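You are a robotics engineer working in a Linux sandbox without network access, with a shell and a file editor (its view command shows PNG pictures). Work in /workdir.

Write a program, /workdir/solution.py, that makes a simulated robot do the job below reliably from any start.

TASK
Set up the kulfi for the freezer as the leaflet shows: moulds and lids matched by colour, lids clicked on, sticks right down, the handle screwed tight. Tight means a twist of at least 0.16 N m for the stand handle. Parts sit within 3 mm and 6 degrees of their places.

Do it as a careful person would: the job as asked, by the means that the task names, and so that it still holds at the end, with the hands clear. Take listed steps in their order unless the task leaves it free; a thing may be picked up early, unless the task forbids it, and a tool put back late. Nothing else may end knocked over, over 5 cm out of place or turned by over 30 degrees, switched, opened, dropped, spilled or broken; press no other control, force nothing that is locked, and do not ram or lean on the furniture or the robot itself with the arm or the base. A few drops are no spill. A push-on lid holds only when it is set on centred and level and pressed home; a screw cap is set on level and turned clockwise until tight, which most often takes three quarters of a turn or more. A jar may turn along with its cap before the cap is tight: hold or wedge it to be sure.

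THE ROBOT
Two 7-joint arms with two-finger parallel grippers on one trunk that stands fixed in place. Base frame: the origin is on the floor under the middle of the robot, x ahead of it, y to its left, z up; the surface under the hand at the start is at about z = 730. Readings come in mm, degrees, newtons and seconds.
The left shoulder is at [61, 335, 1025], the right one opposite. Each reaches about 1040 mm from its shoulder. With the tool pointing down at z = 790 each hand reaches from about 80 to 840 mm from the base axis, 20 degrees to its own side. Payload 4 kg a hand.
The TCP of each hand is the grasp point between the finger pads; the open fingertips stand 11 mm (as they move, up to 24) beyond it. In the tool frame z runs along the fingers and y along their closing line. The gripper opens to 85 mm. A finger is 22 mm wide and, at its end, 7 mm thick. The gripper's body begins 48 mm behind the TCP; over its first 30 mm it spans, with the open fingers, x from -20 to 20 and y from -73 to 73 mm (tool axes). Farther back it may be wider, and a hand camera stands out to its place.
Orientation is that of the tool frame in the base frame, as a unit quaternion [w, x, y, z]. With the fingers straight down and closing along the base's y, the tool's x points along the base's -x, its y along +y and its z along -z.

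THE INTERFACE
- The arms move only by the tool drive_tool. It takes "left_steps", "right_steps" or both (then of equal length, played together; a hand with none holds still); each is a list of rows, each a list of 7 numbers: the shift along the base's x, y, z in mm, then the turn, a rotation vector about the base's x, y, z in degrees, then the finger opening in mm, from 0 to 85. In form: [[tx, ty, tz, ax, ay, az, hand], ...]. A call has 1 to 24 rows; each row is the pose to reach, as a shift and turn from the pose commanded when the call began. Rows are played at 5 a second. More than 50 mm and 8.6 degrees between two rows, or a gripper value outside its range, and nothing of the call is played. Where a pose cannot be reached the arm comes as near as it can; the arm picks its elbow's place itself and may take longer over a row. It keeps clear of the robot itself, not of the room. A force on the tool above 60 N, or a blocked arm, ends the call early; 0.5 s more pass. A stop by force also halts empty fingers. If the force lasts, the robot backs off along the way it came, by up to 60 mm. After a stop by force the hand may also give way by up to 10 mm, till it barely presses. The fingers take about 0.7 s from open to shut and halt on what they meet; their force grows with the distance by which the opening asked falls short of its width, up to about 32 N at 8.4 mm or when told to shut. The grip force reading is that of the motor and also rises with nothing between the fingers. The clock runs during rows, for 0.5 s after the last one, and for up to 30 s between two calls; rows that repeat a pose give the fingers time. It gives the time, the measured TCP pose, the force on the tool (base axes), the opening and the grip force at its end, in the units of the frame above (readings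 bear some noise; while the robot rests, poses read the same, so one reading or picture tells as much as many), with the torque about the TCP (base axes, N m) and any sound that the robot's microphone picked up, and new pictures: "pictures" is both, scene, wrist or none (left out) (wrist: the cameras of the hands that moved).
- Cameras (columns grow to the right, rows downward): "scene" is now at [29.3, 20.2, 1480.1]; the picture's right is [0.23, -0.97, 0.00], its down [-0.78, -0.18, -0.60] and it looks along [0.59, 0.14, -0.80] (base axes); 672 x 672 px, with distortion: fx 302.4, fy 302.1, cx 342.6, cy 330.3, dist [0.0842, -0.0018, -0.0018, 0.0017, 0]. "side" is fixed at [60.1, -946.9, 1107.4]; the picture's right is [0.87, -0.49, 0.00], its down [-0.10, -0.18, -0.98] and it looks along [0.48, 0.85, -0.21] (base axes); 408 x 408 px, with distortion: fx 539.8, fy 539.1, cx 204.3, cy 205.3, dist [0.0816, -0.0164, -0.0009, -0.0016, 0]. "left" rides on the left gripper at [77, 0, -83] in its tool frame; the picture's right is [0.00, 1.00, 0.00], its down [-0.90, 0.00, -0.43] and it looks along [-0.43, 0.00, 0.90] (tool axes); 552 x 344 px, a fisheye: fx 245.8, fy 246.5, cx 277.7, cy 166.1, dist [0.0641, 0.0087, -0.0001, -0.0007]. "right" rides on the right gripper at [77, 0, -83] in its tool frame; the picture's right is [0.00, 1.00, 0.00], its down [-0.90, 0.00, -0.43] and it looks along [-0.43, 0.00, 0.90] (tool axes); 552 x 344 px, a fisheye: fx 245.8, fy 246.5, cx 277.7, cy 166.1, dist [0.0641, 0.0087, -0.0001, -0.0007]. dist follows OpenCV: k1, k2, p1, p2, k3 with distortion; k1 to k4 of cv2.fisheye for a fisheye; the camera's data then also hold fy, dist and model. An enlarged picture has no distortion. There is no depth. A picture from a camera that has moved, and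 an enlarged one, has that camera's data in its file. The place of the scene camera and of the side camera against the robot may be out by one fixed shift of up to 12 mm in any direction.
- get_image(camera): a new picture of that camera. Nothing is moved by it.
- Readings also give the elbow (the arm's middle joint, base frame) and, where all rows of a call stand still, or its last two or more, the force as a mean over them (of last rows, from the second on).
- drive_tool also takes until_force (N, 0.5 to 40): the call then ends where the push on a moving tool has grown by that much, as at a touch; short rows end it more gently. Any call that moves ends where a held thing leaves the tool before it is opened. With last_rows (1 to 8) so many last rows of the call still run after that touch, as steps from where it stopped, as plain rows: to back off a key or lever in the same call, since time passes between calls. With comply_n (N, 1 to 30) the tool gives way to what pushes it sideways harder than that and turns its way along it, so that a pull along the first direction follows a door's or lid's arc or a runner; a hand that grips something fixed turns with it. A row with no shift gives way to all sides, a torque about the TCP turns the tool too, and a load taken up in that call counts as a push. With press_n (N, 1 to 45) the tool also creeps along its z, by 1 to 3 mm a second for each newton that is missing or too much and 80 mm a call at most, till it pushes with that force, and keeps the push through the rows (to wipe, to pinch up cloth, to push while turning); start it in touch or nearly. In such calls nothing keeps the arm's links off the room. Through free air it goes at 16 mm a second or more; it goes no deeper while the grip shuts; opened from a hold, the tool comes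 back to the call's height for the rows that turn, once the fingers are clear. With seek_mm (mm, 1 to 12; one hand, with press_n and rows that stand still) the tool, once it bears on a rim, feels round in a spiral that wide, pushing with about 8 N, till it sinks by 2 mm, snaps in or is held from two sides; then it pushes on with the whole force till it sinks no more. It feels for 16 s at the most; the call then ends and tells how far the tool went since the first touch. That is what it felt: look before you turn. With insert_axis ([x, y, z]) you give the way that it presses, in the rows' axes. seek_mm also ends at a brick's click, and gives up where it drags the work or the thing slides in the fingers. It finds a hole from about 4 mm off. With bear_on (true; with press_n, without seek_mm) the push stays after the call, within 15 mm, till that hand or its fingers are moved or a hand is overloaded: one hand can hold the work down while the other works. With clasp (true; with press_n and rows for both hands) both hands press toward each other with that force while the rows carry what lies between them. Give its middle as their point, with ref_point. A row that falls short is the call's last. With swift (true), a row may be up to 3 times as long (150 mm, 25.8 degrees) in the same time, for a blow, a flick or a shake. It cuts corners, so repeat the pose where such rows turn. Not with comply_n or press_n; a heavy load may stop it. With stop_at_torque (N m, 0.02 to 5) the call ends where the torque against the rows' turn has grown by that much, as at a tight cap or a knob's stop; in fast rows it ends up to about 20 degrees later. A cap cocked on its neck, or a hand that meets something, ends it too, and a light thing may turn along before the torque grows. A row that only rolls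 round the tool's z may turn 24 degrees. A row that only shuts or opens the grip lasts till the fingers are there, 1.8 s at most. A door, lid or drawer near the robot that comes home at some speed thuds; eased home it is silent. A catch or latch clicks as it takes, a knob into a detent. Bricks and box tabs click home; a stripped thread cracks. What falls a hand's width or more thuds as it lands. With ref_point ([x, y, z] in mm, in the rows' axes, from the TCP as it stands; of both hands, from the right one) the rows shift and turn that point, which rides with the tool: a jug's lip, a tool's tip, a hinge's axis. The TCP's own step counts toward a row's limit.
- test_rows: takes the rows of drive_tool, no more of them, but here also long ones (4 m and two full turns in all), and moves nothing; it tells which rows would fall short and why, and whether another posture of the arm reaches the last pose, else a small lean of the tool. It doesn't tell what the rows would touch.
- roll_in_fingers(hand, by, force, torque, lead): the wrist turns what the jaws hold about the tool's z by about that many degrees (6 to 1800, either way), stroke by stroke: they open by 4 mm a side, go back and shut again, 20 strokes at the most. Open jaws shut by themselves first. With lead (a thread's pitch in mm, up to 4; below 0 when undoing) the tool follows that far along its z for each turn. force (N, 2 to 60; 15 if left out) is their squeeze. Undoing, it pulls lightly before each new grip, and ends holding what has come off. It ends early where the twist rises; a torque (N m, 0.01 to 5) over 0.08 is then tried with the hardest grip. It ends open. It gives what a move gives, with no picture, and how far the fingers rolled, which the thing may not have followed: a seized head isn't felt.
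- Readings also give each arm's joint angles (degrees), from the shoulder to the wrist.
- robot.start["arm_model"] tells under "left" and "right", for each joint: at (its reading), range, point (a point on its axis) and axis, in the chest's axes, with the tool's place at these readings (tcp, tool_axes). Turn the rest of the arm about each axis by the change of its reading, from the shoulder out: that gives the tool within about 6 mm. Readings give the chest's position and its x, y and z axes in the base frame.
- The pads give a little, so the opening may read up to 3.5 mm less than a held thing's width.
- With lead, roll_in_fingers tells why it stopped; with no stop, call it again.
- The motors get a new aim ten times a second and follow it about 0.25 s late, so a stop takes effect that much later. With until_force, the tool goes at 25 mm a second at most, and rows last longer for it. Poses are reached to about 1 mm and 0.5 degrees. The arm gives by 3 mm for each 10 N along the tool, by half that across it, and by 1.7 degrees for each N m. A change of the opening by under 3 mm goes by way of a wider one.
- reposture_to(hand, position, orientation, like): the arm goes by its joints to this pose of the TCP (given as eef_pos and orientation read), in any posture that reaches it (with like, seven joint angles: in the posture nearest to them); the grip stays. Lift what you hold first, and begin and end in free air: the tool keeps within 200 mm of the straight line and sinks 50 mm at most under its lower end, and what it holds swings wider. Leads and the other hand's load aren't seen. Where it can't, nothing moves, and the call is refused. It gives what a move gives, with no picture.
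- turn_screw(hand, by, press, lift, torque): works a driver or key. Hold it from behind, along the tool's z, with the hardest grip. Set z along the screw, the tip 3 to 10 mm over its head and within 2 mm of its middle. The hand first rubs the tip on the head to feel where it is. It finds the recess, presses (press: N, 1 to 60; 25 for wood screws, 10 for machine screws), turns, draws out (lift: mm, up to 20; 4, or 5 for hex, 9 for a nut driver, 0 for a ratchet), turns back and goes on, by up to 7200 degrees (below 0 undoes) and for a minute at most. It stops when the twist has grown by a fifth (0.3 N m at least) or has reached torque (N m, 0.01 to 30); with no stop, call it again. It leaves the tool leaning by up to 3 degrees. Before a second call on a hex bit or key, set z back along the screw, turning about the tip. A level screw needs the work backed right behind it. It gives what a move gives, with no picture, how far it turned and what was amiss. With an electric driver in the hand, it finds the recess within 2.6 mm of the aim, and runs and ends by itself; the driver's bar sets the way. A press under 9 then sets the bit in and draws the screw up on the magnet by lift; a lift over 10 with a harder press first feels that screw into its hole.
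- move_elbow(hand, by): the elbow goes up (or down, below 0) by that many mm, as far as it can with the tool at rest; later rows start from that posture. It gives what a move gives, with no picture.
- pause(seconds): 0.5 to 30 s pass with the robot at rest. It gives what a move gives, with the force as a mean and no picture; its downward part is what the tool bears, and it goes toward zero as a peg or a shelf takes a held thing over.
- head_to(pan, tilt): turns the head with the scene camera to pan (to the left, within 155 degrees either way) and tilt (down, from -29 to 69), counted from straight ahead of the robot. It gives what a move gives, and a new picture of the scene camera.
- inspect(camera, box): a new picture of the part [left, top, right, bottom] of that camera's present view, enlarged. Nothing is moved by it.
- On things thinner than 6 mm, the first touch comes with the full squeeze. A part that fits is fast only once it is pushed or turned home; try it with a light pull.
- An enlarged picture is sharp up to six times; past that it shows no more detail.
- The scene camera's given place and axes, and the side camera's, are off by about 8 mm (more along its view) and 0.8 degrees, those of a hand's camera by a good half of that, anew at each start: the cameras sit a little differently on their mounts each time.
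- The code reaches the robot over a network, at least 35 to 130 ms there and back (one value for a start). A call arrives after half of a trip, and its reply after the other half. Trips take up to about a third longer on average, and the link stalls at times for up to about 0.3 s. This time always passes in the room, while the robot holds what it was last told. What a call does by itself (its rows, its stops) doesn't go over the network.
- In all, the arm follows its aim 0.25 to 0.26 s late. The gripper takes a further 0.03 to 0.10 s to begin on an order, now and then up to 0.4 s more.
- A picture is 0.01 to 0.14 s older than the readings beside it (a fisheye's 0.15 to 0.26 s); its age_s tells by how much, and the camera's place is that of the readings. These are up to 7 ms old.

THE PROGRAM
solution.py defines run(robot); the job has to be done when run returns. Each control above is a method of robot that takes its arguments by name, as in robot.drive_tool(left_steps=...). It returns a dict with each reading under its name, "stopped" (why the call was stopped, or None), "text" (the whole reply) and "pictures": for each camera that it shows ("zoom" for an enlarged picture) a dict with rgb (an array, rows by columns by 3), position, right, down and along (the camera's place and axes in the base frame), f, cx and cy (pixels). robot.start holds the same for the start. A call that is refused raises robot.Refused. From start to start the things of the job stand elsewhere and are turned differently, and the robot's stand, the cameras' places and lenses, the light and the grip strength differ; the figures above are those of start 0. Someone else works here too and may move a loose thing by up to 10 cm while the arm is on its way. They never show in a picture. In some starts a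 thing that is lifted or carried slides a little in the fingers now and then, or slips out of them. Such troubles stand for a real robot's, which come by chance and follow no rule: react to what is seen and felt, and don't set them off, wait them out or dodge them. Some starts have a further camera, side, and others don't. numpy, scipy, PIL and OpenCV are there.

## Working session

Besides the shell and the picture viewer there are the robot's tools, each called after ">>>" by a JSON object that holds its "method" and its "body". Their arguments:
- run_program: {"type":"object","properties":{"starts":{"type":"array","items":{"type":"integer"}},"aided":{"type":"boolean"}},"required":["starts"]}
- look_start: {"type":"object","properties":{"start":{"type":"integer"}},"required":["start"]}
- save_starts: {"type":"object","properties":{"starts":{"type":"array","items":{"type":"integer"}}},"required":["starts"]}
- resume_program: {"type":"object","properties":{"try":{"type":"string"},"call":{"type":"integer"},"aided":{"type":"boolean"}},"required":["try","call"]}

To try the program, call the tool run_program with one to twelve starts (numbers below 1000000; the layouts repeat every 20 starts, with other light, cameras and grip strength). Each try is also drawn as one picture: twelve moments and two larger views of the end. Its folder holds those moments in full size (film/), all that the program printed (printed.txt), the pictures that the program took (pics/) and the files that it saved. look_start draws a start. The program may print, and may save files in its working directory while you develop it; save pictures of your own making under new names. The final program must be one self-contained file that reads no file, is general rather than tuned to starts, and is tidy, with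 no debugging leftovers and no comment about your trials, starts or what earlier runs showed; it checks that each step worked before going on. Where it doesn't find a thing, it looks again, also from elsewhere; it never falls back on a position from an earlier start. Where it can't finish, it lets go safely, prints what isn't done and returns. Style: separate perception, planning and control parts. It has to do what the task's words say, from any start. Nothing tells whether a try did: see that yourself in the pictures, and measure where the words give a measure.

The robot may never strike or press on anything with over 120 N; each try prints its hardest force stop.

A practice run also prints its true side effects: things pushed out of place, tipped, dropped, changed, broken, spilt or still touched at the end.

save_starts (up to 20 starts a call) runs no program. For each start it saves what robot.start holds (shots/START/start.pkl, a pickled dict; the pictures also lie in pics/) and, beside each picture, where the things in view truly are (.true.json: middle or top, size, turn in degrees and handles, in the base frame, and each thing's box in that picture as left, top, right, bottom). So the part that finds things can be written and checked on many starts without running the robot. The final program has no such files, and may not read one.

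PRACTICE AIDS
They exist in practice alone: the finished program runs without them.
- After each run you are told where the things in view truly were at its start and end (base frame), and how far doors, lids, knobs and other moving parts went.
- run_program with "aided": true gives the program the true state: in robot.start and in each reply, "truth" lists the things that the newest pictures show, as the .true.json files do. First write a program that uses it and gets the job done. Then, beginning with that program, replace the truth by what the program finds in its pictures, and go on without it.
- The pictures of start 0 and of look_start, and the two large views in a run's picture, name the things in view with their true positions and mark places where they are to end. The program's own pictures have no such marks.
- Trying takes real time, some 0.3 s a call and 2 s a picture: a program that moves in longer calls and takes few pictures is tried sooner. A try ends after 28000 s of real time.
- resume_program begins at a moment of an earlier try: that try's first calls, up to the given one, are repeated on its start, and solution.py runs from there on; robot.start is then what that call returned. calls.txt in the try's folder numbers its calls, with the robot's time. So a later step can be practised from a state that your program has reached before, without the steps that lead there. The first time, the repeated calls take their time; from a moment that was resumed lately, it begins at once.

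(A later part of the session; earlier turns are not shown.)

```bash
cd /workdir; cat dev/src/30_planning.py
```

```text
# ======================================================================================
# Planning: which hand, which grip and which way, clear of everything that was seen
# ======================================================================================

WRIST = 309.5                                   # from the TCP back to the wrist joint
REACH = 727.0                                   # from the shoulder to the wrist joint
UPPER_ARM, FOREARM = 420.0, 315.0
STEEPEST = 78.0                                 # the upper arm flips round where it is upright
MOST_BEND = 110.0                               # of the wrist, a little short of its end
TRANSIT = TABLE + 128                           # the top of the tallest thing that may be moved
FALLEN = 40.0                                   # a part that tilts more is not taken by its top
OPEN_X = 690.0                                  # well off the table's edge, and in easy reach
MEETING = np.array([575, 0, TABLE + 240])       # about where a part changes hands


@dataclass(frozen=True)
class Grip:
    height: float                               # of the grip, above the part's foot
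    depth: float                                # of the grip, beyond the TCP
    width: float                                # the opening that is read with the part held
    wide: float                                 # the opening for coming down over the part
    loose: float                                # the opening for letting go
    entry: float                                # how far above its seat the part first meets it
    standoff: float                             # how far back the hand stands to see the seat
    ceiling: float                              # the TCP's greatest height on the way
    lean: float                                 # the lean that is liked best
    lower: tuple                                # heights of grips that leave its top free


GRIPS = {"mould": Grip(86, 4, 39.5, 58, 50, 51, 45, TABLE + 232, 15, (40, 30, 20)),
         "lid": Grip(6.5, 0, 48, 62, 55, 10.5, 60, TABLE + 172, 15, (5.5,)),
         "stick": Grip(113, 10, 5.7, 22, 16, 72, 11, TABLE + 298, 10, (55, 40, 70, 25)),
         "handle": Grip(109, 12, 30.6, 48, 44, 13, 125, TABLE + 296, 5, (60, 45, 75))}


def grip_offset(kind, lean):
    """Where the grip lies in the tool frame. A lid is taken with the pads' lowest corner."""
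    grip = GRIPS[kind]
    if kind != "lid":
        return np.array([0.0, 0.0, grip.depth])
    across = -7 * min(1.0, lean / 35)
    below = grip.height - 2.0 - (11 + across) * np.sin(np.radians(lean))
    return np.array([across, 0.0, fingertip(grip.width) - below / np.cos(np.radians(lean))])


def way_out(part):
    """The direction in which a part is come at and drawn out."""
    return UP if part.kind in ("stick", "handle") and part.tilt < 10 else part.axis


def grip_pose(part, yaw, lean):
    """The pose that takes a part by its top. Yaw and lean count as if the part stood upright."""
    axes = turn_between(UP, way_out(part)) @ tool_axes([0, 0, 0, yaw, lean, 0])
    point = part.at(GRIPS[part.kind].height)
    if part.kind == "stick":                    # the pads set it upright in its hole
        point = point + axes[:, 1] * (axes[:, 1] @ (part.at(12) - point))
    return pose_from(point - axes @ grip_offset(part.kind, lean), axes, yaw)


def hover_pose(part, yaw, lean, distance):
    """The grip's pose, drawn back till the TCP is this far over the part's top."""
    pose, out = grip_pose(part, yaw, lean), way_out(part)
    return shifted(pose, ((part.at(part.length) - pose[:3]) @ out + distance) * out)


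def shifted(pose, shift):
    return pose + np.r_[shift, 0, 0, 0]


def backed(pose, distance):
    return shifted(pose, -distance * tool_axes(pose)[:, 2])


def at_height(pose, height):
    return np.r_[pose[:2], height, pose[3:]]


def pose_from(position, axes, near_yaw):
    yaw, pitch, roll = Rotation.from_matrix(axes * [1, -1, -1]).as_euler("ZYX", degrees=True)
    return np.r_[position, near_yaw + (yaw - near_yaw + 180) % 360 - 180, -pitch, roll]


def heading(shoulder, point):
    return float(np.degrees(np.arctan2(point[1] - shoulder[1], point[0] - shoulder[0])))


def stretch(shoulder, pose):
    return float(np.linalg.norm(pose[:3] - WRIST * tool_axes(pose)[:, 2] - shoulder))


def steepness(shoulder, pose):
    """How steeply the upper arm rises."""
    reach = min(stretch(shoulder, pose), REACH)
    rise = pose[2] - WRIST * tool_axes(pose)[2, 2] - shoulder[2]
    bend = np.clip((UPPER_ARM ** 2 + reach ** 2 - FOREARM ** 2) / (2 * UPPER_ARM * reach), -1, 1)
    return float(np.degrees(np.arcsin(rise / reach) + np.arccos(bend)))


def wrist_bend(shoulder, pose):
    """How far the tool is turned down or aside from the forearm. Near 0 the wrist flips round."""
    fingers = tool_axes(pose)[:, 2]
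    wrist, rise = pose[:3] - WRIST * fingers, np.radians(steepness(shoulder, pose))
    outward = bearing(heading(shoulder, wrist))
    forearm = unit(wrist - shoulder - UPPER_ARM * (np.cos(rise) * outward + np.sin(rise) * UP))
    hinge = np.cross(UP, outward)
    down = np.arctan2(np.cross(forearm, fingers) @ hinge, forearm @ fingers)
    return float(np.degrees(down + 0.7 * abs(fingers @ hinge)))


def gripper_points(gap):
    """Points on the faces of the gripper's boxes, in the tool frame."""
    points = []
    for low, high in gripper_boxes(gap):
        spacing = 7 if high[2] > -30 else 16 if high[2] > -200 else 35
        counts = np.ceil((high - low) / spacing).astype(int) + 1
        cells = np.stack(np.meshgrid(*map(np.linspace, low, high, counts)), -1).reshape(-1, 3)
        points.append(cells[((cells == low) | (cells == high)).any(1)])
    return np.concatenate(points)


def columns_of(parts):
    """Upright columns (x, y, radius, top) that enclose the parts."""
    columns = []
    for part in parts:
        if part.tilt > 10:
            columns += [(*part.at(h)[:2], part.radius + 2, part.at(h)[2] + part.radius)
                        for h in np.linspace(0, part.length, 9)]
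        elif part.kind == "lid":
            columns += [(*part.foot[:2], part.radius, part.foot[2] + 12),
                        (*part.foot[:2], 9, part.foot[2] + part.length)]
        else:
            top = part.at(part.length)
            columns.append((*top[:2], part.radius + apart(top, part.foot) / 2, top[2]))
    return np.array(columns).reshape(-1, 4)


def gaps_to(points, columns):
    """How far each point is beside and above each of the columns that are near."""
    low, high = points.min(0) - 60, points.max(0) + 60
    near = columns[((columns[:, :2] + columns[:, 2:3] > low[:2])
                    & (columns[:, :2] - columns[:, 2:3] < high[:2])).all(1)]
    beside = np.hypot(points[:, :1] - near[:, 0], points[:, 1:2] - near[:, 1]) - near[:, 2]
    return beside, points[:, 2:] - near[:, 3]


def clearance(pose, body, columns):
    """The least distance of the tool's points from the columns, at this pose and above it."""
    points = body @ tool_axes(pose).T + pose[:3]
    points = points[points[:, 2] < columns[:, 3].max() + 30]
    return float(np.maximum(*gaps_to(points, columns)).min(initial=30)) if len(points) else 30.0


def repeat_cost(pose, blocked):
    """Keeps a plan off the poses that have not worked."""
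    return 6 * sum(apart(pose, other) < 12 and turn_apart(pose, other) < 25 for other in blocked)


def ways_to_grip(shoulders, part, gap, columns, blocked):
    """{(side, lean): (cost, yaw)}: the best turn of the hand for each lean that will do."""
    body, ways = gripper_points(gap), {}
    for side, shoulder in shoulders.items():
        for lean in range(0, 56, 5):
            best = (np.inf, None)
            for turn in sorted(range(-130, 131, 10), key=abs):
                yaw = heading(shoulder, part.foot) + turn
                pose = grip_pose(part, yaw, lean)
                highest = at_height(pose, GRIPS[part.kind].ceiling)
                reach = max(stretch(shoulder, pose), stretch(shoulder, highest))
                cost = 0.03 * abs(turn) + 0.3 * max(0, abs(turn) - 90) + 0.1 * max(0.0, reach - 690)
                cost += 0.5 * max(0.0, steepness(shoulder, highest) - STEEPEST) + repeat_cost(pose, blocked)
                if reach < REACH and cost < best[0]:
                    room = clearance(pose, body, columns)
                    cost += 0.12 * max(0.0, 12 - room) ** 2
                    if room > 0.5 and cost < best[0]:
                        best = (cost, yaw)
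            if best[1] is not None:
                ways[side, lean] = best
    return ways


def screw_stroke(shoulder, handle, lean):
    """The widest stroke in which the hand can turn the handle at this lean (0: none)."""
    ahead = heading(shoulder, handle.foot)
    for stroke in (180, 120, 90, 60):
        ends = [grip_pose(handle, ahead + side * stroke / 2, lean) for side in (-1, 1)]
        if max(stretch(shoulder, shifted(pose, 6 * UP)) for pose in ends) < REACH - 15:
            return stroke
    return 0


@dataclass
class Transfer:
    cost: float
    side: str
    lean: float
    slot: int
    put: np.ndarray                             # the hand's pose with the part seated
    part: Part = None
    yaw: float = 0.0                            # of the hand as it takes the part


def ways_to_seat(shoulders, stand, kind, slot, columns, blocked):
    """The transfers into one seat, so far without a part."""
    grip, seat, ways = GRIPS[kind], stand.seat(kind, slot), []
    for (side, lean), (cost, yaw) in ways_to_grip(shoulders, seat, grip.loose, columns, blocked).items():
        cost += 0.15 * abs(lean - grip.lean) + 0.01 * max(0, lean - grip.lean - 10) ** 2
        if kind == "handle":
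            cost += 900 / (screw_stroke(shoulders[side], seat, lean) + 0.1)
        ways.append(Transfer(cost, side, lean, slot, grip_pose(seat, yaw, lean)))
    return [way for way in ways if way.cost < 900]


def plan_transfer(shoulders, stand, parts, columns_without, busy_side, blocked):
    """Pairs parts of one kind with the empty seats, and returns the easiest transfer of them."""
    kind = parts[0].kind
    slots = stand.vacancies(kind)
    takes = [ways_to_grip(shoulders, part, GRIPS[kind].wide, columns_without(part), blocked)
             for part in parts]
    puts = [ways_to_seat(shoulders, stand, kind, slot, columns_without(*parts), blocked) for slot in slots]
    costs, transfers = np.full((len(parts), len(slots)), 1e3), {}
    for i, j in np.ndindex(costs.shape):
        for put in puts[j] if parts[i].name == stand.seat(kind, slots[j]).name else ():
            cost, yaw = takes[i].get((put.side, put.lean), (np.inf, 0))
            cost += put.cost + 1.5 * (put.side != busy_side)
            if cost < costs[i, j]:
                costs[i, j] = cost
                transfers[i, j] = replace(put, cost=cost, part=parts[i], yaw=yaw)
    chosen = [transfers[pair] for pair in zip(*linear_sum_assignment(costs)) if pair in transfers]
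    return min(chosen, key=lambda transfer: transfer.cost, default=None)


def in_tool(part, pose):
    return part.moved(-pose[:3], tool_axes(pose).T, pose[:3])


def plan_meeting(side, load, lean):
    """The pose in which a hand offers its load, and the yaw at which the other hand takes it.

    The two tools form a V with their fingers crosswise, tipped back to make up for the lean.
    """
    angle = np.degrees(np.arctan2(load.axis[0], -load.axis[2]))
    yaw = np.sign(angle) * (90 if side == "right" else -90)
    tipped = turn_by([0, 0.8 * lean * np.cos(np.radians(angle / 2)) ** 0.5, 0])
    axes = tipped @ tool_axes([0, 0, 0, yaw, np.clip(angle / 2, -72, 72), 0])
    meeting = MEETING + [2 * lean * min(1.0, (angle / 120) ** 2), 0, 0]
    pose = pose_from(meeting - axes @ load.at(GRIPS[load.kind].height), axes, yaw)
    return pose, heading(np.zeros(3), tipped[:, 0] @ turn_between(UP, axes @ load.axis))


def room_at_meeting(side, load, gap, lean):
    """How near the grippers come to each other as the load changes hands."""
    give, yaw = plan_meeting(side, load, lean)
    take = grip_pose(load.moved(give[:3], tool_axes(give)), yaw, lean)
    points = gripper_points(GRIPS[load.kind].wide) @ tool_axes(take).T + take[:3]
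    points = ((points - give[:3]) @ tool_axes(give))[:, None]
    low, high = gripper_boxes(gap).transpose(1, 0, 2)
    return float(np.linalg.norm(np.maximum(0, np.maximum(low - points, points - high)), axis=2).min())


@dataclass
class Pinch:
    cost: float
    side: str
    part: Part
    height: float                               # of the grip, from the part's foot
    opening: float
    bite: float
    pose: np.ndarray


def ways_to_pinch(side, shoulder, part, heights, play, least_bite):
    """Grips across a fallen part, whatever may be in their way.

    The fingers come with this much play, and the pads pass the part's axis by the bite.
    """
    slim = part.kind == "stick"                 # the pads reach the table, and turn it into line
    down, ahead = heading(np.zeros(3), -UP @ part.axes), heading(shoulder, part.middle)
    leans = [sign * lean for lean in (*range(60, 121, 10), *range(140, 180, 10)) for sign in (-1, 1)]
    ways = []
    for spin, lean, skew in product(range(0, 360, 10), leans, range(-45, 46, 15) if slim else [0]):
        axes = turn_by(skew * UP) @ part.axes @ tool_axes([0, 0, 0, down + spin, lean, 0])
        slope = np.radians(min(abs(abs(lean) - 90), 30))
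        for index, height in enumerate(heights if axes[2, 2] < -0.7 else ()):
            width = 2 * part.radius_at(height)
            opening = width + play + 25 * np.tan(np.radians(abs(skew)))
            under = 11 * abs(axes[2, 0]) + (opening / 2 + 7.5) * abs(axes[2, 1])
            under += part.lowest + (0.3 if slim else 2.5) - part.at(height)[2]
            depth = max(11.0, fingertip(width) - under / axes[2, 2])
            bite = (fingertip(width) - depth) * np.cos(slope) + 11 * np.sin(slope)
            pose = pose_from(part.at(height) - depth * axes[:, 2], axes, ahead)
            reach = stretch(shoulder, shifted(backed(pose, 50), 70 * UP))
            if bite > least_bite and reach < REACH and abs(pose[3] - ahead) < 150:
                cost = 0.5 * index + 0.05 * abs(skew) + 8 * (1 + axes[2, 2]) + 1.0 * (lean > 0)
                cost += (0.3 if slim else 0.6) * max(0, 10 - bite) + 0.1 * max(0.0, reach - 690)
                cost += 0.004 * abs(pose[3] - ahead) + 0.04 * max(0, abs(lean) - 150)
                cost += 0.15 * max(0.0, 30 - wrist_bend(shoulder, pose))
                cost += 0.5 * max(0.0, wrist_bend(shoulder, at_height(pose, TRANSIT + 70)) - MOST_BEND + 5)
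                if abs(lean) < 130 or height < 45:
                    ways.append(Pinch(cost, side, part, height, opening, bite, pose))
    return ways


def tightness(pinch, columns, blocked):
    """What it costs to get the fingers to a pinch (inf: they cannot get there)."""
    body, room = gripper_points(pinch.opening), np.inf
    for distance in (0, 25, 50):
        room = min(room, clearance(backed(pinch.pose, distance), body, columns))
        if room < 0.5:
            return np.inf
    repeats = repeat_cost(pinch.pose, blocked)
    return 0.1 * max(0.0, 10 - room) ** 2 + repeats if repeats < 10 else np.inf


def plan_rescue(shoulders, stand, part, columns, blocked):
    """How one hand picks a fallen part up and the other seats it: (Pinch, Transfer), or None."""
    slots = [slot for slot in stand.vacancies(part.kind) if stand.seat(part.kind, slot).name == part.name]
    puts = [put for slot in slots
            for put in ways_to_seat(shoulders, stand, part.kind, slot, columns, blocked)]
    columns = columns[columns[:, 3] > part.lowest + 3]
    plans = []
    for side, shoulder in shoulders.items():
        put = min((put for put in puts if put.side != side), key=lambda put: put.cost, default=None)
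        for twin in [part, part.reversed()][:2 if part.kind == "stick" else 1] if put else ():
            ways = ways_to_pinch(side, shoulder, twin, GRIPS[part.kind].lower, 15, min(5, 0.7 * part.radius))
            plans += [(way.cost + 0.3 * put.cost, way, put) for way in ways]
    best = (np.inf, None)
    for cost, way, put in sorted(plans, key=lambda plan: plan[0]):
        cost += tightness(way, columns, blocked) if cost < best[0] else 0
        if cost < best[0]:
            load = in_tool(squared_up(way.part, way.pose, way.height), way.pose)
            between = room_at_meeting(way.side, load, 2 * part.radius_at(way.height), put.lean)
            cost += 0.05 * max(0.0, 20 - between) ** 2
            if between > 4 and cost < best[0]:
                best = (cost, (way, put))
    return best[1]


def shifts_to_room(part, columns):
    """Level shifts that bring a part into the open, each with how much room it has there."""
    heights = np.linspace(0, part.length, 7)
    line, radii = np.array([part.at(height) for height in heights]), np.abs(part.radius_at(heights))

    def nearness(shift):
        return (np.maximum(*gaps_to(line + shift, columns)) - radii[:, None]).min(initial=0)

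    shifts = []
    for distance, yaw in product((50, 80, 110), range(0, 360, 20)):
        shift = distance * bearing(yaw)
        if all(nearness(share * shift) > nearness(0) - 2 for share in (0.25, 0.5, 0.75, 1)):
            beside, above = gaps_to(line + shift, columns)
            room = (beside + 0.25 * np.clip(above, -120, 0)).min(initial=50) - 0.05 * distance
            shifts.append((room - max(0.0, np.abs((line + shift)[:, 0] - OPEN_X).max() - 120), shift))
    return sorted(shifts, key=lambda shift: -shift[0])[:12]


def plan_drag(shoulders, part, columns, blocked):
    """How a hand draws a part out of a tight place, held anyhow: (Pinch, shift), or None."""
    shifts = shifts_to_room(part, columns)
    columns = columns[columns[:, 3] > part.lowest + 3]
    heights = GRIPS["lid"].lower if part.kind == "lid" else part.length * np.array([0.5, 0.3, 0.7, 0.1, 0.9])
    least_bite = 1.8 - 0.2 * part.radius
    ways = [replace(way, cost=way.cost + 0.5 * lift, pose=backed(way.pose, lift))
            for side, shoulder in shoulders.items()
            for way in ways_to_pinch(side, shoulder, part, heights, 9, least_bite)
            for lift in (0, 4, 8, 12) if way.bite - lift > least_bite]
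    best = (np.inf, None)
    for way in sorted(ways, key=lambda way: way.cost) if shifts else ():
        cost = way.cost + (tightness(way, columns, blocked) if way.cost < best[0] else 0)
        for room, shift in shifts if cost < best[0] else ():
            total = cost + 0.3 * (shifts[0][0] - room)
            path = [shifted(way.pose, share * shift + 2 * UP) for share in (0.33, 0.67, 1)]
            if total < best[0] and stretch(shoulders[way.side], backed(path[-1], 50)) < REACH:
                if all(clearance(pose, gripper_points(way.opening), columns) > 0.5 for pose in path):
                    best = (total, (way, shift))
    return best[1]


def beyond(wall, pose, body):
    """How far the tool would reach into the wall."""
    return float((body @ tool_axes(pose)[1]).max() + pose[1] - wall)


def kept_off(wall, way, body):
    """A way, with a sidestep wherever the tool would swing into the wall as it turns."""
    poses = way[:1]
    for a, b in zip(way, way[1:]):
        excess = max(beyond(wall, pose, body) for pose in np.linspace(a, b, 9)[1:-1]) + 10
        if excess > 0 and turn_apart(a, b) > 10:
            poses += [shifted(pose, (0, -excess - 10, 0)) for pose in (a, b)]
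        poses.append(b)
    return poses


def clear_height(pose, body, columns, floor):
    """The TCP's least height at which the tool's points pass well over all that is near."""
    points = body @ tool_axes(pose).T + pose[:3] * [1, 1, 0]
    points = points[points[:, 2] < 170]
    beside, above = gaps_to(points, columns)
    return 15 + max(floor - points[:, 2].min(), -above[beside < 12].min(initial=np.inf))


def drawn_in(shoulder, start, goal):
    """A waypoint between two poses, if the arm is too short for the straight line."""
    excess = max(stretch(shoulder, pose) for pose in np.linspace(start, goal, 9)[2:-2]) - REACH
    middle = (start + goal) / 2
    return [shifted(middle, -(1.5 * excess + 5) * bearing(heading(shoulder, middle)))] * int(excess > 3)


def strain(shoulder, corners):
    """How much a way at carrying height would overbend the wrist, and overstretch the arm."""
    poses = [at_height(pose, max(pose[2], TRANSIT + 70))
             for a, b in zip(corners, corners[1:]) for pose in np.linspace(a, b, 10)]
    return np.maximum(0, [(wrist_bend(shoulder, pose) - MOST_BEND, (stretch(shoulder, pose) - REACH) / 3)
                          for pose in poses]).sum(0)


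def plan_way(shoulder, start, goal, body, columns, floor):
    """Waypoints to a pose: up as far as need be, across, and straight down."""
    nearer, farther = sorted((start, goal), key=lambda pose: pose[0])
    routes, ways = [[start, goal], [start, np.r_[nearer[0], farther[1:]], goal]], []
    if max(strain(shoulder, route)[0] for route in routes) > 0:
        upright = [[start, np.r_[pose[:4], 0, 0], goal] for pose in np.linspace(start, goal, 7)]
        routes = [min(routes + upright, key=lambda route: strain(shoulder, route).sum())]
    for corners in routes:
        height = max(clear_height(pose, body, columns, floor) for a, b in zip(corners, corners[1:])
                     for pose in np.linspace(a, b, int(apart(a, b) / 15 + abs(b - a)[3:].max() / 8) + 2))
        way = [at_height(pose, max(pose[2], height)) for pose in corners]
        ways.append((height + 40 * len(corners), way + [goal]))
    way = min(ways, key=lambda way: way[0])[1]
    return way[:1] + [pose for a, b in zip(way, way[1:]) for pose in (*drawn_in(shoulder, a, b), b)]


def placing_pose(shoulder, pose, load, foot, axis=UP):
    """The pose next to the given one that has the load on a point, along the axis if in reach."""
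    axes = tool_axes(pose)
    axes = turn_between(axes @ load.axis, axis) @ axes
    outward = bearing(heading(shoulder, foot) - 90)
    for tilt in range(20):
        tilted = turn_by(tilt * outward) @ axes
        pose = pose_from(foot - tilted @ load.foot, tilted, pose[3])
        if stretch(shoulder, pose) < REACH + 4:
            break
    return pose


def plan_look(shoulder, camera, target, distance, lean, spin):
    """A pose that has the target in the picture, leaning out farther if the reach needs it."""
    sight = camera.axes[2] - 0.14 * camera.axes[1]
    for lean in range(lean, 66, 5):
        axes = tool_axes([0, 0, 0, heading(shoulder, target), lean, 0]) @ turn_by(-spin * UP)
        position = target - axes @ (camera.offset + distance * unit(sight))
        pose = pose_from(position, axes, 0.0)
        if stretch(shoulder, pose) < REACH - 25 and position[2] > TABLE + 190:
            return pose if steepness(shoulder, pose) < STEEPEST + 4 else None
    return None
```

```bash
cd /workdir; cat dev/src/40_control.py
```

```text
# ======================================================================================
# Control: one hand
# ======================================================================================

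GIVE = 0.6                                      # mm that the arm yields to a push of 1 N
EASY_POSTURE = [0, 25, 0, 85, 0, 70, 0]


class Hand:
    def __init__(self, robot, side, readings):
        self.robot, self.side, self.readings = robot, side, readings
        model = robot.start["arm_model"][side]
        chest = np.array(readings["chest axes"]).T
        self.shoulder = readings["chest position"] + chest @ model["point"][1]
        self.yaw = 0.0
        self.yaw = self.pose[3]
        middle_yaw = self.yaw - model["at"][6] * np.sign(model["axis"][6][2])
        self.yaw -= 360 * round(middle_yaw / 360)           # keeps the last joint off its ends
        self.aim = self.pose                                # the pose that the arm was last told
        self.camera = Camera(robot.start["pictures"][side], self.pose)
        self.opening = min(self.gap, 85.0)
        self.load = None                                    # the part held, in the tool frame
        self.load_gap = 0.0                                 # the gap at which it was taken
        self.source = None                                  # that part where it was, and the grip
        self.parked = False
        self.heard_snap = False

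    def read(self, name):
        return np.array(self.readings[f"{self.side}_{name}"], float)

    @property
    def pose(self):
        axes = Rotation.from_quat(np.roll(self.read("orientation"), -1)).as_matrix()
        return pose_from(self.read("eef_pos"), axes, self.yaw)

    @property
    def gap(self):
        return float(self.read("finger_gap"))

    @property
    def push(self):
        return float(self.read("wrist_force")[2])

    @property
    def wound_up(self):
        joints = self.read("joint angles")
        return min(joints[1], joints[5]) < 0 or np.abs(joints[[0, 2, 4]]).max() > 75

    @property
    def held(self):
        pose = self.pose
        return self.load.moved(pose[:3], tool_axes(pose))

    @held.setter
    def held(self, part):
        self.load = in_tool(part, self.pose)

    def body(self):
        """Points on the gripper and on its load, in the tool frame."""
        if self.load is None:
            return gripper_points(self.opening)
        rims = [self.load.at(height) + self.load.radius * self.load.axes @ bearing(angle)
                for height in np.linspace(0, self.load.length, 6) for angle in range(0, 360, 30)]
        return np.r_[gripper_points(self.load_gap), rims]

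    def drive(self, poses, **options):
        """Plays up to 24 poses as one call. Returns why it stopped, if it did."""
        back = tool_axes(self.aim).T
        rows = [[*(pose - self.aim)[:3], *Rotation.from_matrix(tool_axes(pose) @ back).as_rotvec(True),
                 self.opening] for pose in poses]
        reply = self.robot.drive_tool(**{f"{self.side}_steps": np.array(rows).tolist()}, **options)
        self.readings.update(reply)
        self.parked = False
        self.heard_snap |= any(sound in str(reply.get("heard")) for sound in ("snap", "click"))
        self.yaw = min(poses, key=lambda pose: abs((pose[3] - self.pose[3] + 180) % 360 - 180))[3]
        miss = self.pose - poses[-1]
        if "press_n" in options:
            self.aim = np.r_[poses[-1][:2], self.pose[2] - GIVE * self.push, self.pose[3:]]
        elif reply["stopped"] or np.abs(miss).max() > 12:
            self.aim = self.pose
        else:
            self.aim = poses[-1] + 0.3 * miss * np.any(np.array(rows)[:, :6])
        if self.load is not None and self.gap < self.load_gap - 4:
            lost, self.load = self.load, None
            raise Trouble(f"the {lost.name} slipped out of the {self.side} hand")
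        return reply["stopped"]

    def follow(self, waypoints, step=45.0, turn=8.0, rest=0, **options):
        """Goes through the waypoints in straight lines. Returns why it stopped short, if it did."""
        poses, last = [], self.aim
        for pose in waypoints:
            change = np.abs(pose - last)
            length = max(np.linalg.norm(change[:3]) / step, np.hypot(change[3] + change[5], change[4]) / turn)
            if length > 0.02 or pose is waypoints[-1]:
                poses += list(np.linspace(last, pose, int(length) + 2)[1:])
                poses += [pose] * (rest if pose is waypoints[-1] else 1)
                last = pose
        for first in range(0, len(poses), 24):
            piece = poses[first:first + 24]
            stopped = self.drive(piece, **options)
            short = np.abs(piece[-1] - self.pose)[:3].max() > 12 or turn_apart(piece[-1], self.pose) > 5
            if stopped or short:
                return stopped or "out of reach"
        return None

    def go(self, *waypoints, **options):
        stopped = self.follow(waypoints, **options)
        if stopped:
            raise Trouble(f"the {self.side} hand was stopped: {stopped}")

    def back_off(self, distance):
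        """Draws the hand back along its fingers."""
        self.follow([backed(self.pose, distance)], step=20)

    def unwind(self, pose):
        """Takes the arm, by its joints, to a pose in free air with the elbow up and forward."""
        quaternion = np.roll(Rotation.from_matrix(tool_axes(pose)).as_quat(), 1)
        self.readings.update(self.robot.reposture_to(
            hand=self.side, position=pose[:3].tolist(), orientation=quaternion.tolist(), like=EASY_POSTURE))
        self.yaw = pose[3]
        self.aim = self.pose

    def trim(self, foot, tolerance):
        """Brings the load's foot over a point, more exactly than a single move does."""
        for _ in range(4):
            if apart(foot, self.held.foot) < tolerance:
                break
            self.drive([shifted(self.aim, 0.7 * (foot - self.held.foot))] * 2)

    def set_fingers(self, opening):
        self.opening = opening
        if opening > 0:
            self.load = None
        self.drive([self.aim])

    def close_on(self, part, height, width):
        """Shuts the fingers on a part, which is that wide at that height."""
        self.set_fingers(0)
        if abs(self.gap - width) > 3.5:
            raise Trouble(f"the fingers did not close on the {part.name}")
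        self.held = squared_up(part, self.pose, height)
        self.load_gap, self.source = self.gap, (self.held, self.pose)

    def lower(self, height):
        """Lowers the load till it touches, with its foot near this height. Returns whether it did."""
        drop = self.held.foot[2] - height + 9
        step = 2.5 if drop < 30 else 4.5
        return bool(self.follow([shifted(self.aim, -drop * UP)], step=step, until_force=4))

    def let_go(self):
        self.set_fingers(GRIPS[self.load.kind].loose)
        self.drive([shifted(self.pose, rise * UP) for rise in (10, 35)])
        self.aim = self.pose

    def press(self, force, poses=None, **options):
        """Presses straight down, in place or while it goes through the poses."""
        return self.drive(poses or [self.aim] * 8, press_n=force, insert_axis=[0, 0, -1], **options)

    def look(self, centre=None, radius=0.0, size=280):
        """An enlarged picture of a ball, or else of a square of this size from the far edge."""
        middle = int(self.camera.lens["cx"])
        box = [middle - size // 2, 0, middle + size // 2, size]
        if centre is not None:
            box = self.camera.box_round(self.pose, centre, radius)
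        picture = self.robot.inspect(camera=self.side, box=box)["pictures"]["zoom"]
        return View(picture, self.camera, self.pose, self.gap)
```

```bash
cd /workdir; cat dev/src/50_job.py
```

```text
# ======================================================================================
# Control: the job
# ======================================================================================

SEARCH_AREA = grid(np.arange(450, 1060, 2.5), np.arange(-450, 870, 2.5))
STATIONS = {"left": [(600, 480, 1110, 0, 28, 0), (630, 330, 1090, 0, 8, 0), (600, 160, 1110, 0, 28, 0)],
            "right": [(630, -250, 1090, 0, 8, 0), (600, -160, 1110, 0, 28, 0), (620, -30, 1080, 0, 8, 0)]}
SIDESTEPS = [(0, 0, 0), (0, 0, 0), (-30, 70, 0), (-30, -70, 0), (-70, 0, -20)]      # to look again
PARKS = {"left": np.array([480, 430, 1060, 0, 0, 0.0]), "right": np.array([480, -430, 1060, 0, 0, 0.0])}
STOPOVERS = {"left": np.array([610, 130, 1030, 0, 10, 0.0]), "right": np.array([610, -130, 1030, 0, 10, 0.0])}
SETTLE = 3                                      # rows at rest before a picture
PATIENCE = 7                                    # mishaps in a row before the job is given up
PITCH = 1.25                                    # of the handle's thread
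HOLD_DOWN = 9.0                                 # the push on the handle while it is turned
TIGHT = 0.32                                    # N m, with a good margin over the 0.16 asked for


class Job:
    def __init__(self, robot):
        readings = dict(robot.start)
        self.failures = (Trouble, robot.Refused)
        self.hands = {side: Hand(robot, side, readings) for side in SIDES}
        self.shoulders = {side: hand.shoulder for side, hand in self.hands.items()}
        self.stand = Stand(TABLE * UP, 0.0)
        self.loose = []
        self.board = self.racks = np.zeros((0, 4))
        self.wall = SEARCH_AREA[..., 1].max()   # its y; it stands to the left
        self.twist = 0.0                        # that the handle has taken, in N m
        self.calibrated = set()
        self.busy_side = SIDES[0]
        self.mishaps = 0                        # since a part was last put in
        self.blocked = []                       # poses of a hand that did not work since then

    # ---- getting about -----------------------------------------------------------------

    def scenery(self, *but):
        return self.stand.frame() + self.stand.contents() + [part for part in self.loose if part not in but]

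    def columns(self, *but):
        stud = (*self.stand.middle[:2], 14, TABLE + STUD_TOP)
        return np.r_[columns_of(self.scenery(*but)), [stud], self.board, self.racks]

    def surroundings(self, *but):
        """The columns, and the wall as a very wide one."""
        return np.r_[self.columns(*but), [(OPEN_X, self.wall + 1e5, 1e5, 2 * TABLE)]]

    def travel(self, hand, goal, floor=TRANSIT, **options):
        way = plan_way(hand.shoulder, hand.pose, np.array(goal, float), hand.body(), self.columns(), floor)
        hand.go(*kept_off(self.wall, way, hand.body()), **options)

    def straighten(self, hand, pose):
        """Goes to a pose in free air, and sees that the arm has its usual posture there."""
        try:
            self.travel(hand, pose)
        except Trouble:
            if not hand.wound_up or hand.pose[2] < TRANSIT + 100:
                raise
        if hand.wound_up:
            hand.unwind(pose)

    def park(self, hand):
        if not hand.parked:
            self.straighten(hand, PARKS[hand.side])
            hand.parked = True

    def take_turn(self, side):
        """Gets the other hand out of the way."""
        for hand in self.hands.values():
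            if hand.side != side:
                self.park(hand)
        self.busy_side = side
        return self.hands[side]

    # ---- looking round -----------------------------------------------------------------

    def survey(self):
        """Looks at the whole table with both hands and finds everything anew."""
        views = []
        for side in SIDES:
            hand = self.take_turn(side)
            hand.opening = 85.0
            for station in STATIONS[side]:
                self.travel(hand, shifted(station, SIDESTEPS[self.mishaps % len(SIDESTEPS)]), rest=SETTLE)
                views.append(hand.look())
            if side not in self.calibrated:
                self.calibrate(hand, views)
        self.wall = find_wall(views[0], SEARCH_AREA)
        places = SEARCH_AREA[:, SEARCH_AREA[0, :, 1] < self.wall]
        find_stand(views, self.stand, places)
        fit_stand(views, self.stand, windows=(5, 3, 2.5))
        self.board = find_board(views, self.stand, places)
        self.racks = find_racks(views, self.stand, places)
        before, self.loose = self.loose, find_standing(views, self.stand, self.board, self.racks, places)
        if self.mishaps:
            for part in self.loose:
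                part.stray = all(other.stray or apart(other.foot, part.foot) > 6 for other in before)
            self.find_missing(views, places)

    def find_missing(self, views, places):
        """Looks for the parts of the step at hand that were not clearly seen to stand."""
        kind = self.stand.wants()[0].kind
        wanted = [part for part in self.stand.wants() if part.kind == kind]
        doubtful = [part for part in self.loose if part.kind == kind and part.stray and part.score < 0.7]
        self.loose = [part for part in self.loose if part not in doubtful]
        missing = Counter(part.name for part in wanted) - Counter(part.name for part in self.loose)
        views = sorted(views, key=lambda view: apart(view.pose, self.stand.middle))
        for name in missing.elements():
            colour = next(part.colour for part in wanted if part.name == name)
            likely = [replace(seat.moved(rise * UP), colour=colour) for seat in wanted for rise in (0, 10)]
            part = find_fallen(views, likely, places, self.scenery(), self.board)
            if part is None:
                spare = [other for other in doubtful if other.name == name and other not in self.loose]
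                self.loose += spare[:1]
            else:
                self.loose.append(replace(part, stray=True))

    def look_round(self, hand, centre, radius):
        """Pictures of a ball from three sides."""
        views, target = [], np.r_[centre[:2], TABLE + SEATS["ring"]]
        for distance, lean, spin in ((290, 5, 70), (250, 10, 0), (290, 5, -70)):
            pose = plan_look(hand.shoulder, hand.camera, target, distance, lean, spin)
            if pose is not None:
                pose[1] -= max(0.0, beyond(self.wall, pose, hand.body()) + 25)
            if pose is not None and clearance(pose, hand.body(), self.columns()) > 15:
                self.travel(hand, pose, rest=SETTLE)
                views.append(hand.look(centre, radius))
        return views

    def calibrate(self, hand, views):
        """Finds how the hand's camera sits on its mount, from the stand seen in several ways."""
        if not self.calibrated:
            find_stand(views, self.stand, SEARCH_AREA)
        views = [view for view in views if view.camera is hand.camera]
        views += self.look_round(hand, self.stand.middle + SEATS["ring"] * UP, 115)
        if not fit_stand(views, self.stand, calibrate=True, windows=(30, 20, 12, 6, 3, 2.5)):
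            hand.camera.error = np.zeros(6)
            raise Trouble(f"the {hand.side} camera does not make out the stand")
        self.calibrated.add(hand.side)

    def refind_stand(self, hand):
        """Looks for the stand from higher up, round where it last was."""
        rings = self.stand.middle + SEATS["ring"] * UP
        lean = int(max(hand.pose[4], 20))
        pose = plan_look(hand.shoulder, hand.camera, rings + 50 * bearing(180), 400, lean, 0)
        self.travel(hand, STATIONS[hand.side][-1] if pose is None else pose, rest=SETTLE)
        view = hand.look(size=300)
        span = np.arange(-220, 221, 2.5)
        find_stand([view], self.stand, grid(rings[0] + span, rings[1] + span))
        fit_stand([view], self.stand)

    def examine(self, part):
        """Looks closely at a part that has moved. Returns it as it is seen to stand or lie."""
        hand = self.take_turn(min(SIDES, key=lambda side: apart(self.shoulders[side], part.middle)))
        hand.opening = 85.0
        views, others = self.look_round(hand, part.middle, 95), self.scenery(part)
        seen = None
        if views and part.tilt < 10 and part.foot[2] < TABLE + 10:
            seen = fit_standing(views, part, others)
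        if views and (seen is None or seen.score < 0.65):
            span = np.arange(-80, 81, 2.5)
            places = grid(part.middle[0] + span, part.middle[1] + span)
            seen = find_fallen(views, [part], places, others, self.board)
        if seen is None:
            raise Trouble(f"the {part.name} cannot be made out")
        self.loose.remove(part)
        self.loose.append(replace(seen, stray=True))
        return self.loose[-1]

    # ---- taking a part -----------------------------------------------------------------

    def pick(self, hand, part, yaw, lean):
        """Takes a standing part by its top."""
        others = self.scenery(part)
        hand.opening = GRIPS[part.kind].wide
        self.travel(hand, hover_pose(part, yaw, lean, 48), rest=SETTLE)
        view = hand.look(part.at(0.85 * part.length), 55)
        seen = fit_standing([view], find_near(view, part, others, hidden_below(part), 14), others)
        if seen.score < 0.5:
            raise Trouble(f"the {part.name} is no longer where it was seen")
        self.grasp(hand, seen, yaw, lean)
        self.loose.remove(part)
        if part.kind != "lid":
            hand.go(shifted(hand.aim, (RACK_HEIGHT + 5) * way_out(seen)), step=7)

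    def grasp(self, hand, part, yaw, lean):
        pose = grip_pose(part, yaw, lean)
        if hand.follow([hover_pose(part, yaw, lean, 36), pose], step=10, until_force=6):
            self.blocked.append(pose)
            raise Trouble(f"the {hand.side} hand does not get down to the {part.name}")
        hand.close_on(part, GRIPS[part.kind].height, GRIPS[part.kind].width)

    def pinch(self, way):
        """Takes hold of a fallen part. Returns the hand."""
        hand = self.take_turn(way.side)
        hand.opening = way.opening
        self.blocked.append(way.pose)           # in case that it fails
        self.travel(hand, backed(way.pose, 50))
        hand.go(backed(way.pose, 8), step=10, until_force=5)
        if hand.follow([backed(way.pose, -3 if way.part.kind == "stick" else 0)], step=1.5, until_force=3):
            hand.drive([shifted(hand.pose, 0.5 * UP)] * 2)
        hand.close_on(way.part, way.height, 2 * way.part.radius_at(way.height))
        return hand

    def hand_over(self, giver, taker, lean):
        """Passes a part on, so that the other hand has it by its top."""
        offer, yaw = plan_meeting(giver.side, giver.load, lean)
        self.travel(giver, offer, rest=SETTLE)
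        part, grip = giver.held, GRIPS[giver.load.kind]
        taker.opening = grip.wide
        self.travel(taker, hover_pose(part, yaw, lean, 130))
        taker.go(hover_pose(part, yaw, lean, 55), step=25, rest=SETTLE)
        view = taker.look(part.at(0.7 * part.length), 65)
        axes = tool_axes(giver.pose)
        seen = find_held(view, part, giver.pose[:3] + 15 * axes[:, 2], axes, ())
        self.grasp(taker, seen if seen.score > 0.5 else part, yaw, lean)
        where_it_lay = np.r_[giver.source[0].middle[:2], TABLE]
        taker.source = (Part(part.kind, part.colour, where_it_lay), PARKS[taker.side])
        giver.set_fingers(giver.gap + 14)
        giver.back_off(90)
        self.take_turn(taker.side)
        self.straighten(taker, STOPOVERS[taker.side])

    def put_back(self, hand):
        """Sets the load down where it was taken from."""
        home, pose = hand.source
        over = home.foot + (RACK_HEIGHT + 6) * UP
        self.travel(hand, placing_pose(hand.shoulder, pose, hand.load, over, home.axis))
        hand.lower(home.foot[2])
        if home.kind != "lid" and home.tilt < 10 and hand.held.foot[2] > home.foot[2] + 20:
            hand.press(6, seek_mm=5)
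            hand.lower(home.foot[2])
        hand.let_go()

    # ---- putting it in -----------------------------------------------------------------

    def measure_load(self, hand, view):
        """Measures how the load sits in the fingers. Returns how far its foot was off."""
        before, height = hand.held, GRIPS[hand.load.kind].height
        if before.kind == "stick":
            slid = before.moved(-find_slide(view, before) * before.axis)
            held = find_tip(hand.look(slid.foot, 48), slid, slid.at(height))
        else:
            held = find_held(view, before, before.at(height), tool_axes(hand.pose), self.scenery())
        if held.score > (0.3 if before.kind == "stick" else 0.5):
            hand.held = held
        return float(np.linalg.norm(hand.held.foot - before.foot))

    def measure_seat(self, hand, view, slot):
        """The load as it would be when seated, or None if its place does not show."""
        kind = hand.load.kind
        if kind in ("mould", "handle"):
            return self.stand.seat(kind, slot) if fit_stand([view], self.stand, [hand.held]) else None
        fit_stand([view], self.stand, [hand.held])
        seat = self.stand.seat(kind, slot)
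        if kind == "stick":
            view = hand.look((hand.held.foot + seat.at(GRIPS[kind].entry)) / 2, 48)
        mark = find_seated(view, self.stand, STEPS[STEPS.index(kind) - 1], slot, [*self.loose, hand.held])
        return replace(seat, foot=np.r_[mark.foot[:2], seat.foot[2]]) if mark.score > 0.6 else None

    def sight(self, hand, slot, pose):
        """Stops short of the seat to measure both it and the load. Returns the load as seated."""
        kind, grip = hand.load.kind, GRIPS[hand.load.kind]
        for _ in range(5):
            seat = self.stand.seat(kind, slot)
            post = placing_pose(hand.shoulder, pose, hand.load,
                                seat.at(grip.entry + 22) - grip.standoff * bearing(pose[3]))
            post[2] = max(post[2], clear_height(post, hand.body(), self.columns(), TRANSIT - 15))
            self.travel(hand, post, rest=SETTLE)
            view = hand.look(size=330)
            off = self.measure_load(hand, view)
            seat = self.measure_seat(hand, view, slot)
            if seat is None:
                self.refind_stand(hand)
            elif off < 4:
                return seat
        raise Trouble(f"the place for the {hand.load.name} cannot be made out")

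    def insert(self, hand, seat, pose, feel):
        """Lowers the load into its seat. Returns whether it got right down."""
        grip = GRIPS[seat.kind]
        entry = seat.at(grip.entry + 4)
        hand.heard_snap = False
        above = placing_pose(hand.shoulder, pose, hand.load, entry)
        self.travel(hand, shifted(above, 18 * UP), floor=TABLE + RACK_HEIGHT, step=25)
        if not hand.follow([above], step=5, until_force=4):
            hand.trim(entry, 1.2 if seat.kind == "mould" else 0.7)

        def proud():
            return hand.held.foot[2] - seat.foot[2]

        touched = hand.lower(seat.foot[2])
        if seat.kind == "lid":
            if touched and not hand.heard_snap:
                hand.press(15, **({"seek_mm": 3} if feel else {}))
            if touched and not hand.heard_snap and proud() < 7:
                hand.press(21)
            return hand.heard_snap
        allowed = 8 if seat.kind == "handle" else 4
        if feel and allowed < proud() < grip.entry + 3:
            hand.press(9, seek_mm=4)
            touched = hand.lower(seat.foot[2])
        if seat.kind == "stick" and touched and allowed <= proud() < 22:
            hand.press(9)                       # so deep in, only the mould's bottom can stop it
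            return True
        return touched and -3.5 < proud() < allowed

    def put_in(self, hand, slot, pose):
        kind = hand.load.kind
        for attempt in range(4):
            seat = self.sight(hand, slot, pose)
            if self.insert(hand, seat, pose, feel=attempt > 1):
                break
        else:
            self.blocked.append(pose)
            raise Trouble(f"the {seat.name} does not go into its place")
        if kind == "handle":
            self.screw(hand)
            self.stand.has_handle = True
        else:
            self.stand.slots[slot].append(kind)
        self.mishaps, self.blocked = 0, []
        hand.let_go()

    # ---- the handle --------------------------------------------------------------------

    def screw(self, hand):
        """Turns the handle, which is held on the stud, clockwise in strokes till it is tight.

        The hand presses down while it turns, which keeps the stand from turning along.
        """
        grip, handle = GRIPS["handle"], self.stand.seat("handle", None)
        lean = hand.pose[4]
        level = grip_pose(hand.held, 0, lean)[2]
        ahead, stroke = heading(hand.shoulder, handle.foot), screw_stroke(hand.shoulder, handle, lean)
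        first, last = ahead + stroke / 2, ahead - stroke / 2
        turned = 0.0
        while turned < 2700:
            start = hand.pose[3]
            stopped = hand.press(HOLD_DOWN, self.round_knob(hand, last, 8), stop_at_torque=0.22)
            turned += start - hand.pose[3]
            if stopped and self.tighten(hand, last - 25):
                return
            if hand.pose[3] < last + 15:
                hand.set_fingers(grip.loose)
                goal = at_height(grip_pose(handle, first, lean), level - turned / 360 * PITCH)
                yaws = np.linspace(hand.pose[3], first, 14)[1:]
                hand.drive([at_height(grip_pose(handle, yaw, lean), goal[2]) for yaw in yaws] + [goal],
                           swift=True)
                hand.set_fingers(0)
                hand.held = handle.moved((hand.pose - grip_pose(handle, first, lean))[:3] * UP)
        raise Trouble("the handle does not come tight")

    def round_knob(self, hand, yaw, step):
        """Poses that take the hand round the handle's axis to this yaw."""
        start, axis = hand.aim, hand.held.at(GRIPS["handle"].height)
        count = min(24, int(np.ceil(abs(yaw - start[3]) / step)))
        return [np.r_[axis + turn_by(turn * UP) @ (start[:3] - axis), start[3] + turn, start[4:]]
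                for turn in np.linspace(0, yaw - start[3], count + 1)[1:]]

    def tighten(self, hand, limit):
        """Turns on in small steps. Returns whether the twist got to TIGHT."""
        for _ in range(12):
            if hand.pose[3] < limit:
                break
            hand.press(HOLD_DOWN, self.round_knob(hand, hand.aim[3] - 2.5, 3) * 4)
            self.twist = hand.read("wrist_torque")[2]
            if self.twist > TIGHT:
                return True
        return False

    # ---- the whole ---------------------------------------------------------------------

    def transfer(self, parts):
        """Puts one of these standing parts in. Returns whether there was a way."""
        plan = plan_transfer(self.shoulders, self.stand, parts, self.surroundings, self.busy_side,
                             self.blocked)
        if plan is None:
            return False
        hand = self.take_turn(plan.side)
        self.pick(hand, plan.part, plan.yaw, plan.lean)
        self.put_in(hand, plan.slot, plan.put)
        return True

    def rescue(self, part):
        """Puts a fallen part in, with both hands. Returns whether there was a way."""
        plan = plan_rescue(self.shoulders, self.stand, part, self.surroundings(part), self.blocked)
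        if plan is None:
            return False
        way, put = plan
        giver, taker = self.pinch(way), self.hands[put.side]
        self.loose.remove(part)
        giver.go(shifted(giver.aim, 30 * UP), step=7)
        self.hand_over(giver, taker, put.lean)
        self.put_in(taker, put.slot, put.put)
        return True

    def drag_clear(self, part):
        """Draws a fallen part into the open and lays it down. Returns whether there was a way."""
        plan = plan_drag(self.shoulders, part, self.surroundings(part), self.blocked)
        if plan is None:
            return False
        way, shift = plan
        hand = self.pinch(way)
        hand.follow([shifted(hand.aim, 3 * UP), shifted(hand.aim, 3 * UP + shift)], step=5, until_force=8)
        hand.lower(hand.held.foot[2] - hand.held.lowest + TABLE)
        hand.set_fingers(way.opening)
        return True

    def put_next_in(self):
        """Does one part of the first step that is not done. Parts that have moved come first."""
        kind = self.stand.wants()[0].kind
        parts = [part for part in self.loose if part.kind == kind]
        standing, wedged = [part for part in parts if not part.stray], []
        for part in map(self.examine, [part for part in parts if part.stray]):
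            if (part.tilt < FALLEN and self.transfer([part])) or self.rescue(part):
                return
            wedged.append(part)
        if standing and self.transfer(standing):
            return
        if any(map(self.drag_clear, wedged)):
            raise Trouble(f"a {kind} lay in too tight a place and was drawn out of it")
        raise Trouble(f"no {kind} can be got at" if parts else f"no {kind} is in sight")

    def clear_hands(self):
        """Sets down what is held and parks both hands, an empty one first."""
        for hand in sorted(self.hands.values(), key=lambda hand: hand.load is not None):
            if hand.load is not None:
                self.put_back(hand)
            elif not hand.parked:
                if hand.opening == 0:
                    hand.set_fingers(min(85.0, hand.gap + 12))
                hand.back_off(40)
            self.park(hand)

    def do_all(self):
        while self.stand.wants() and self.mishaps < PATIENCE:
            try:
                if self.mishaps:
                    self.clear_hands()
                self.survey()
                while self.stand.wants():
                    self.put_next_in()
            except self.failures as trouble:
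                print(f"Mishap: {trouble}")
                self.mishaps += 1
        try:
            self.clear_hands()
        except self.failures as trouble:
            print(f"Mishap: {trouble}")
        missing = Counter(part.name for part in self.stand.wants())
        if missing:
            print("Not done:", ", ".join(f"{count} x {name}" for name, count in missing.items()))
        else:
            print(f"Done. The handle is tightened to {self.twist:.2f} N m.")


def run(robot):
    Job(robot).do_all()
```

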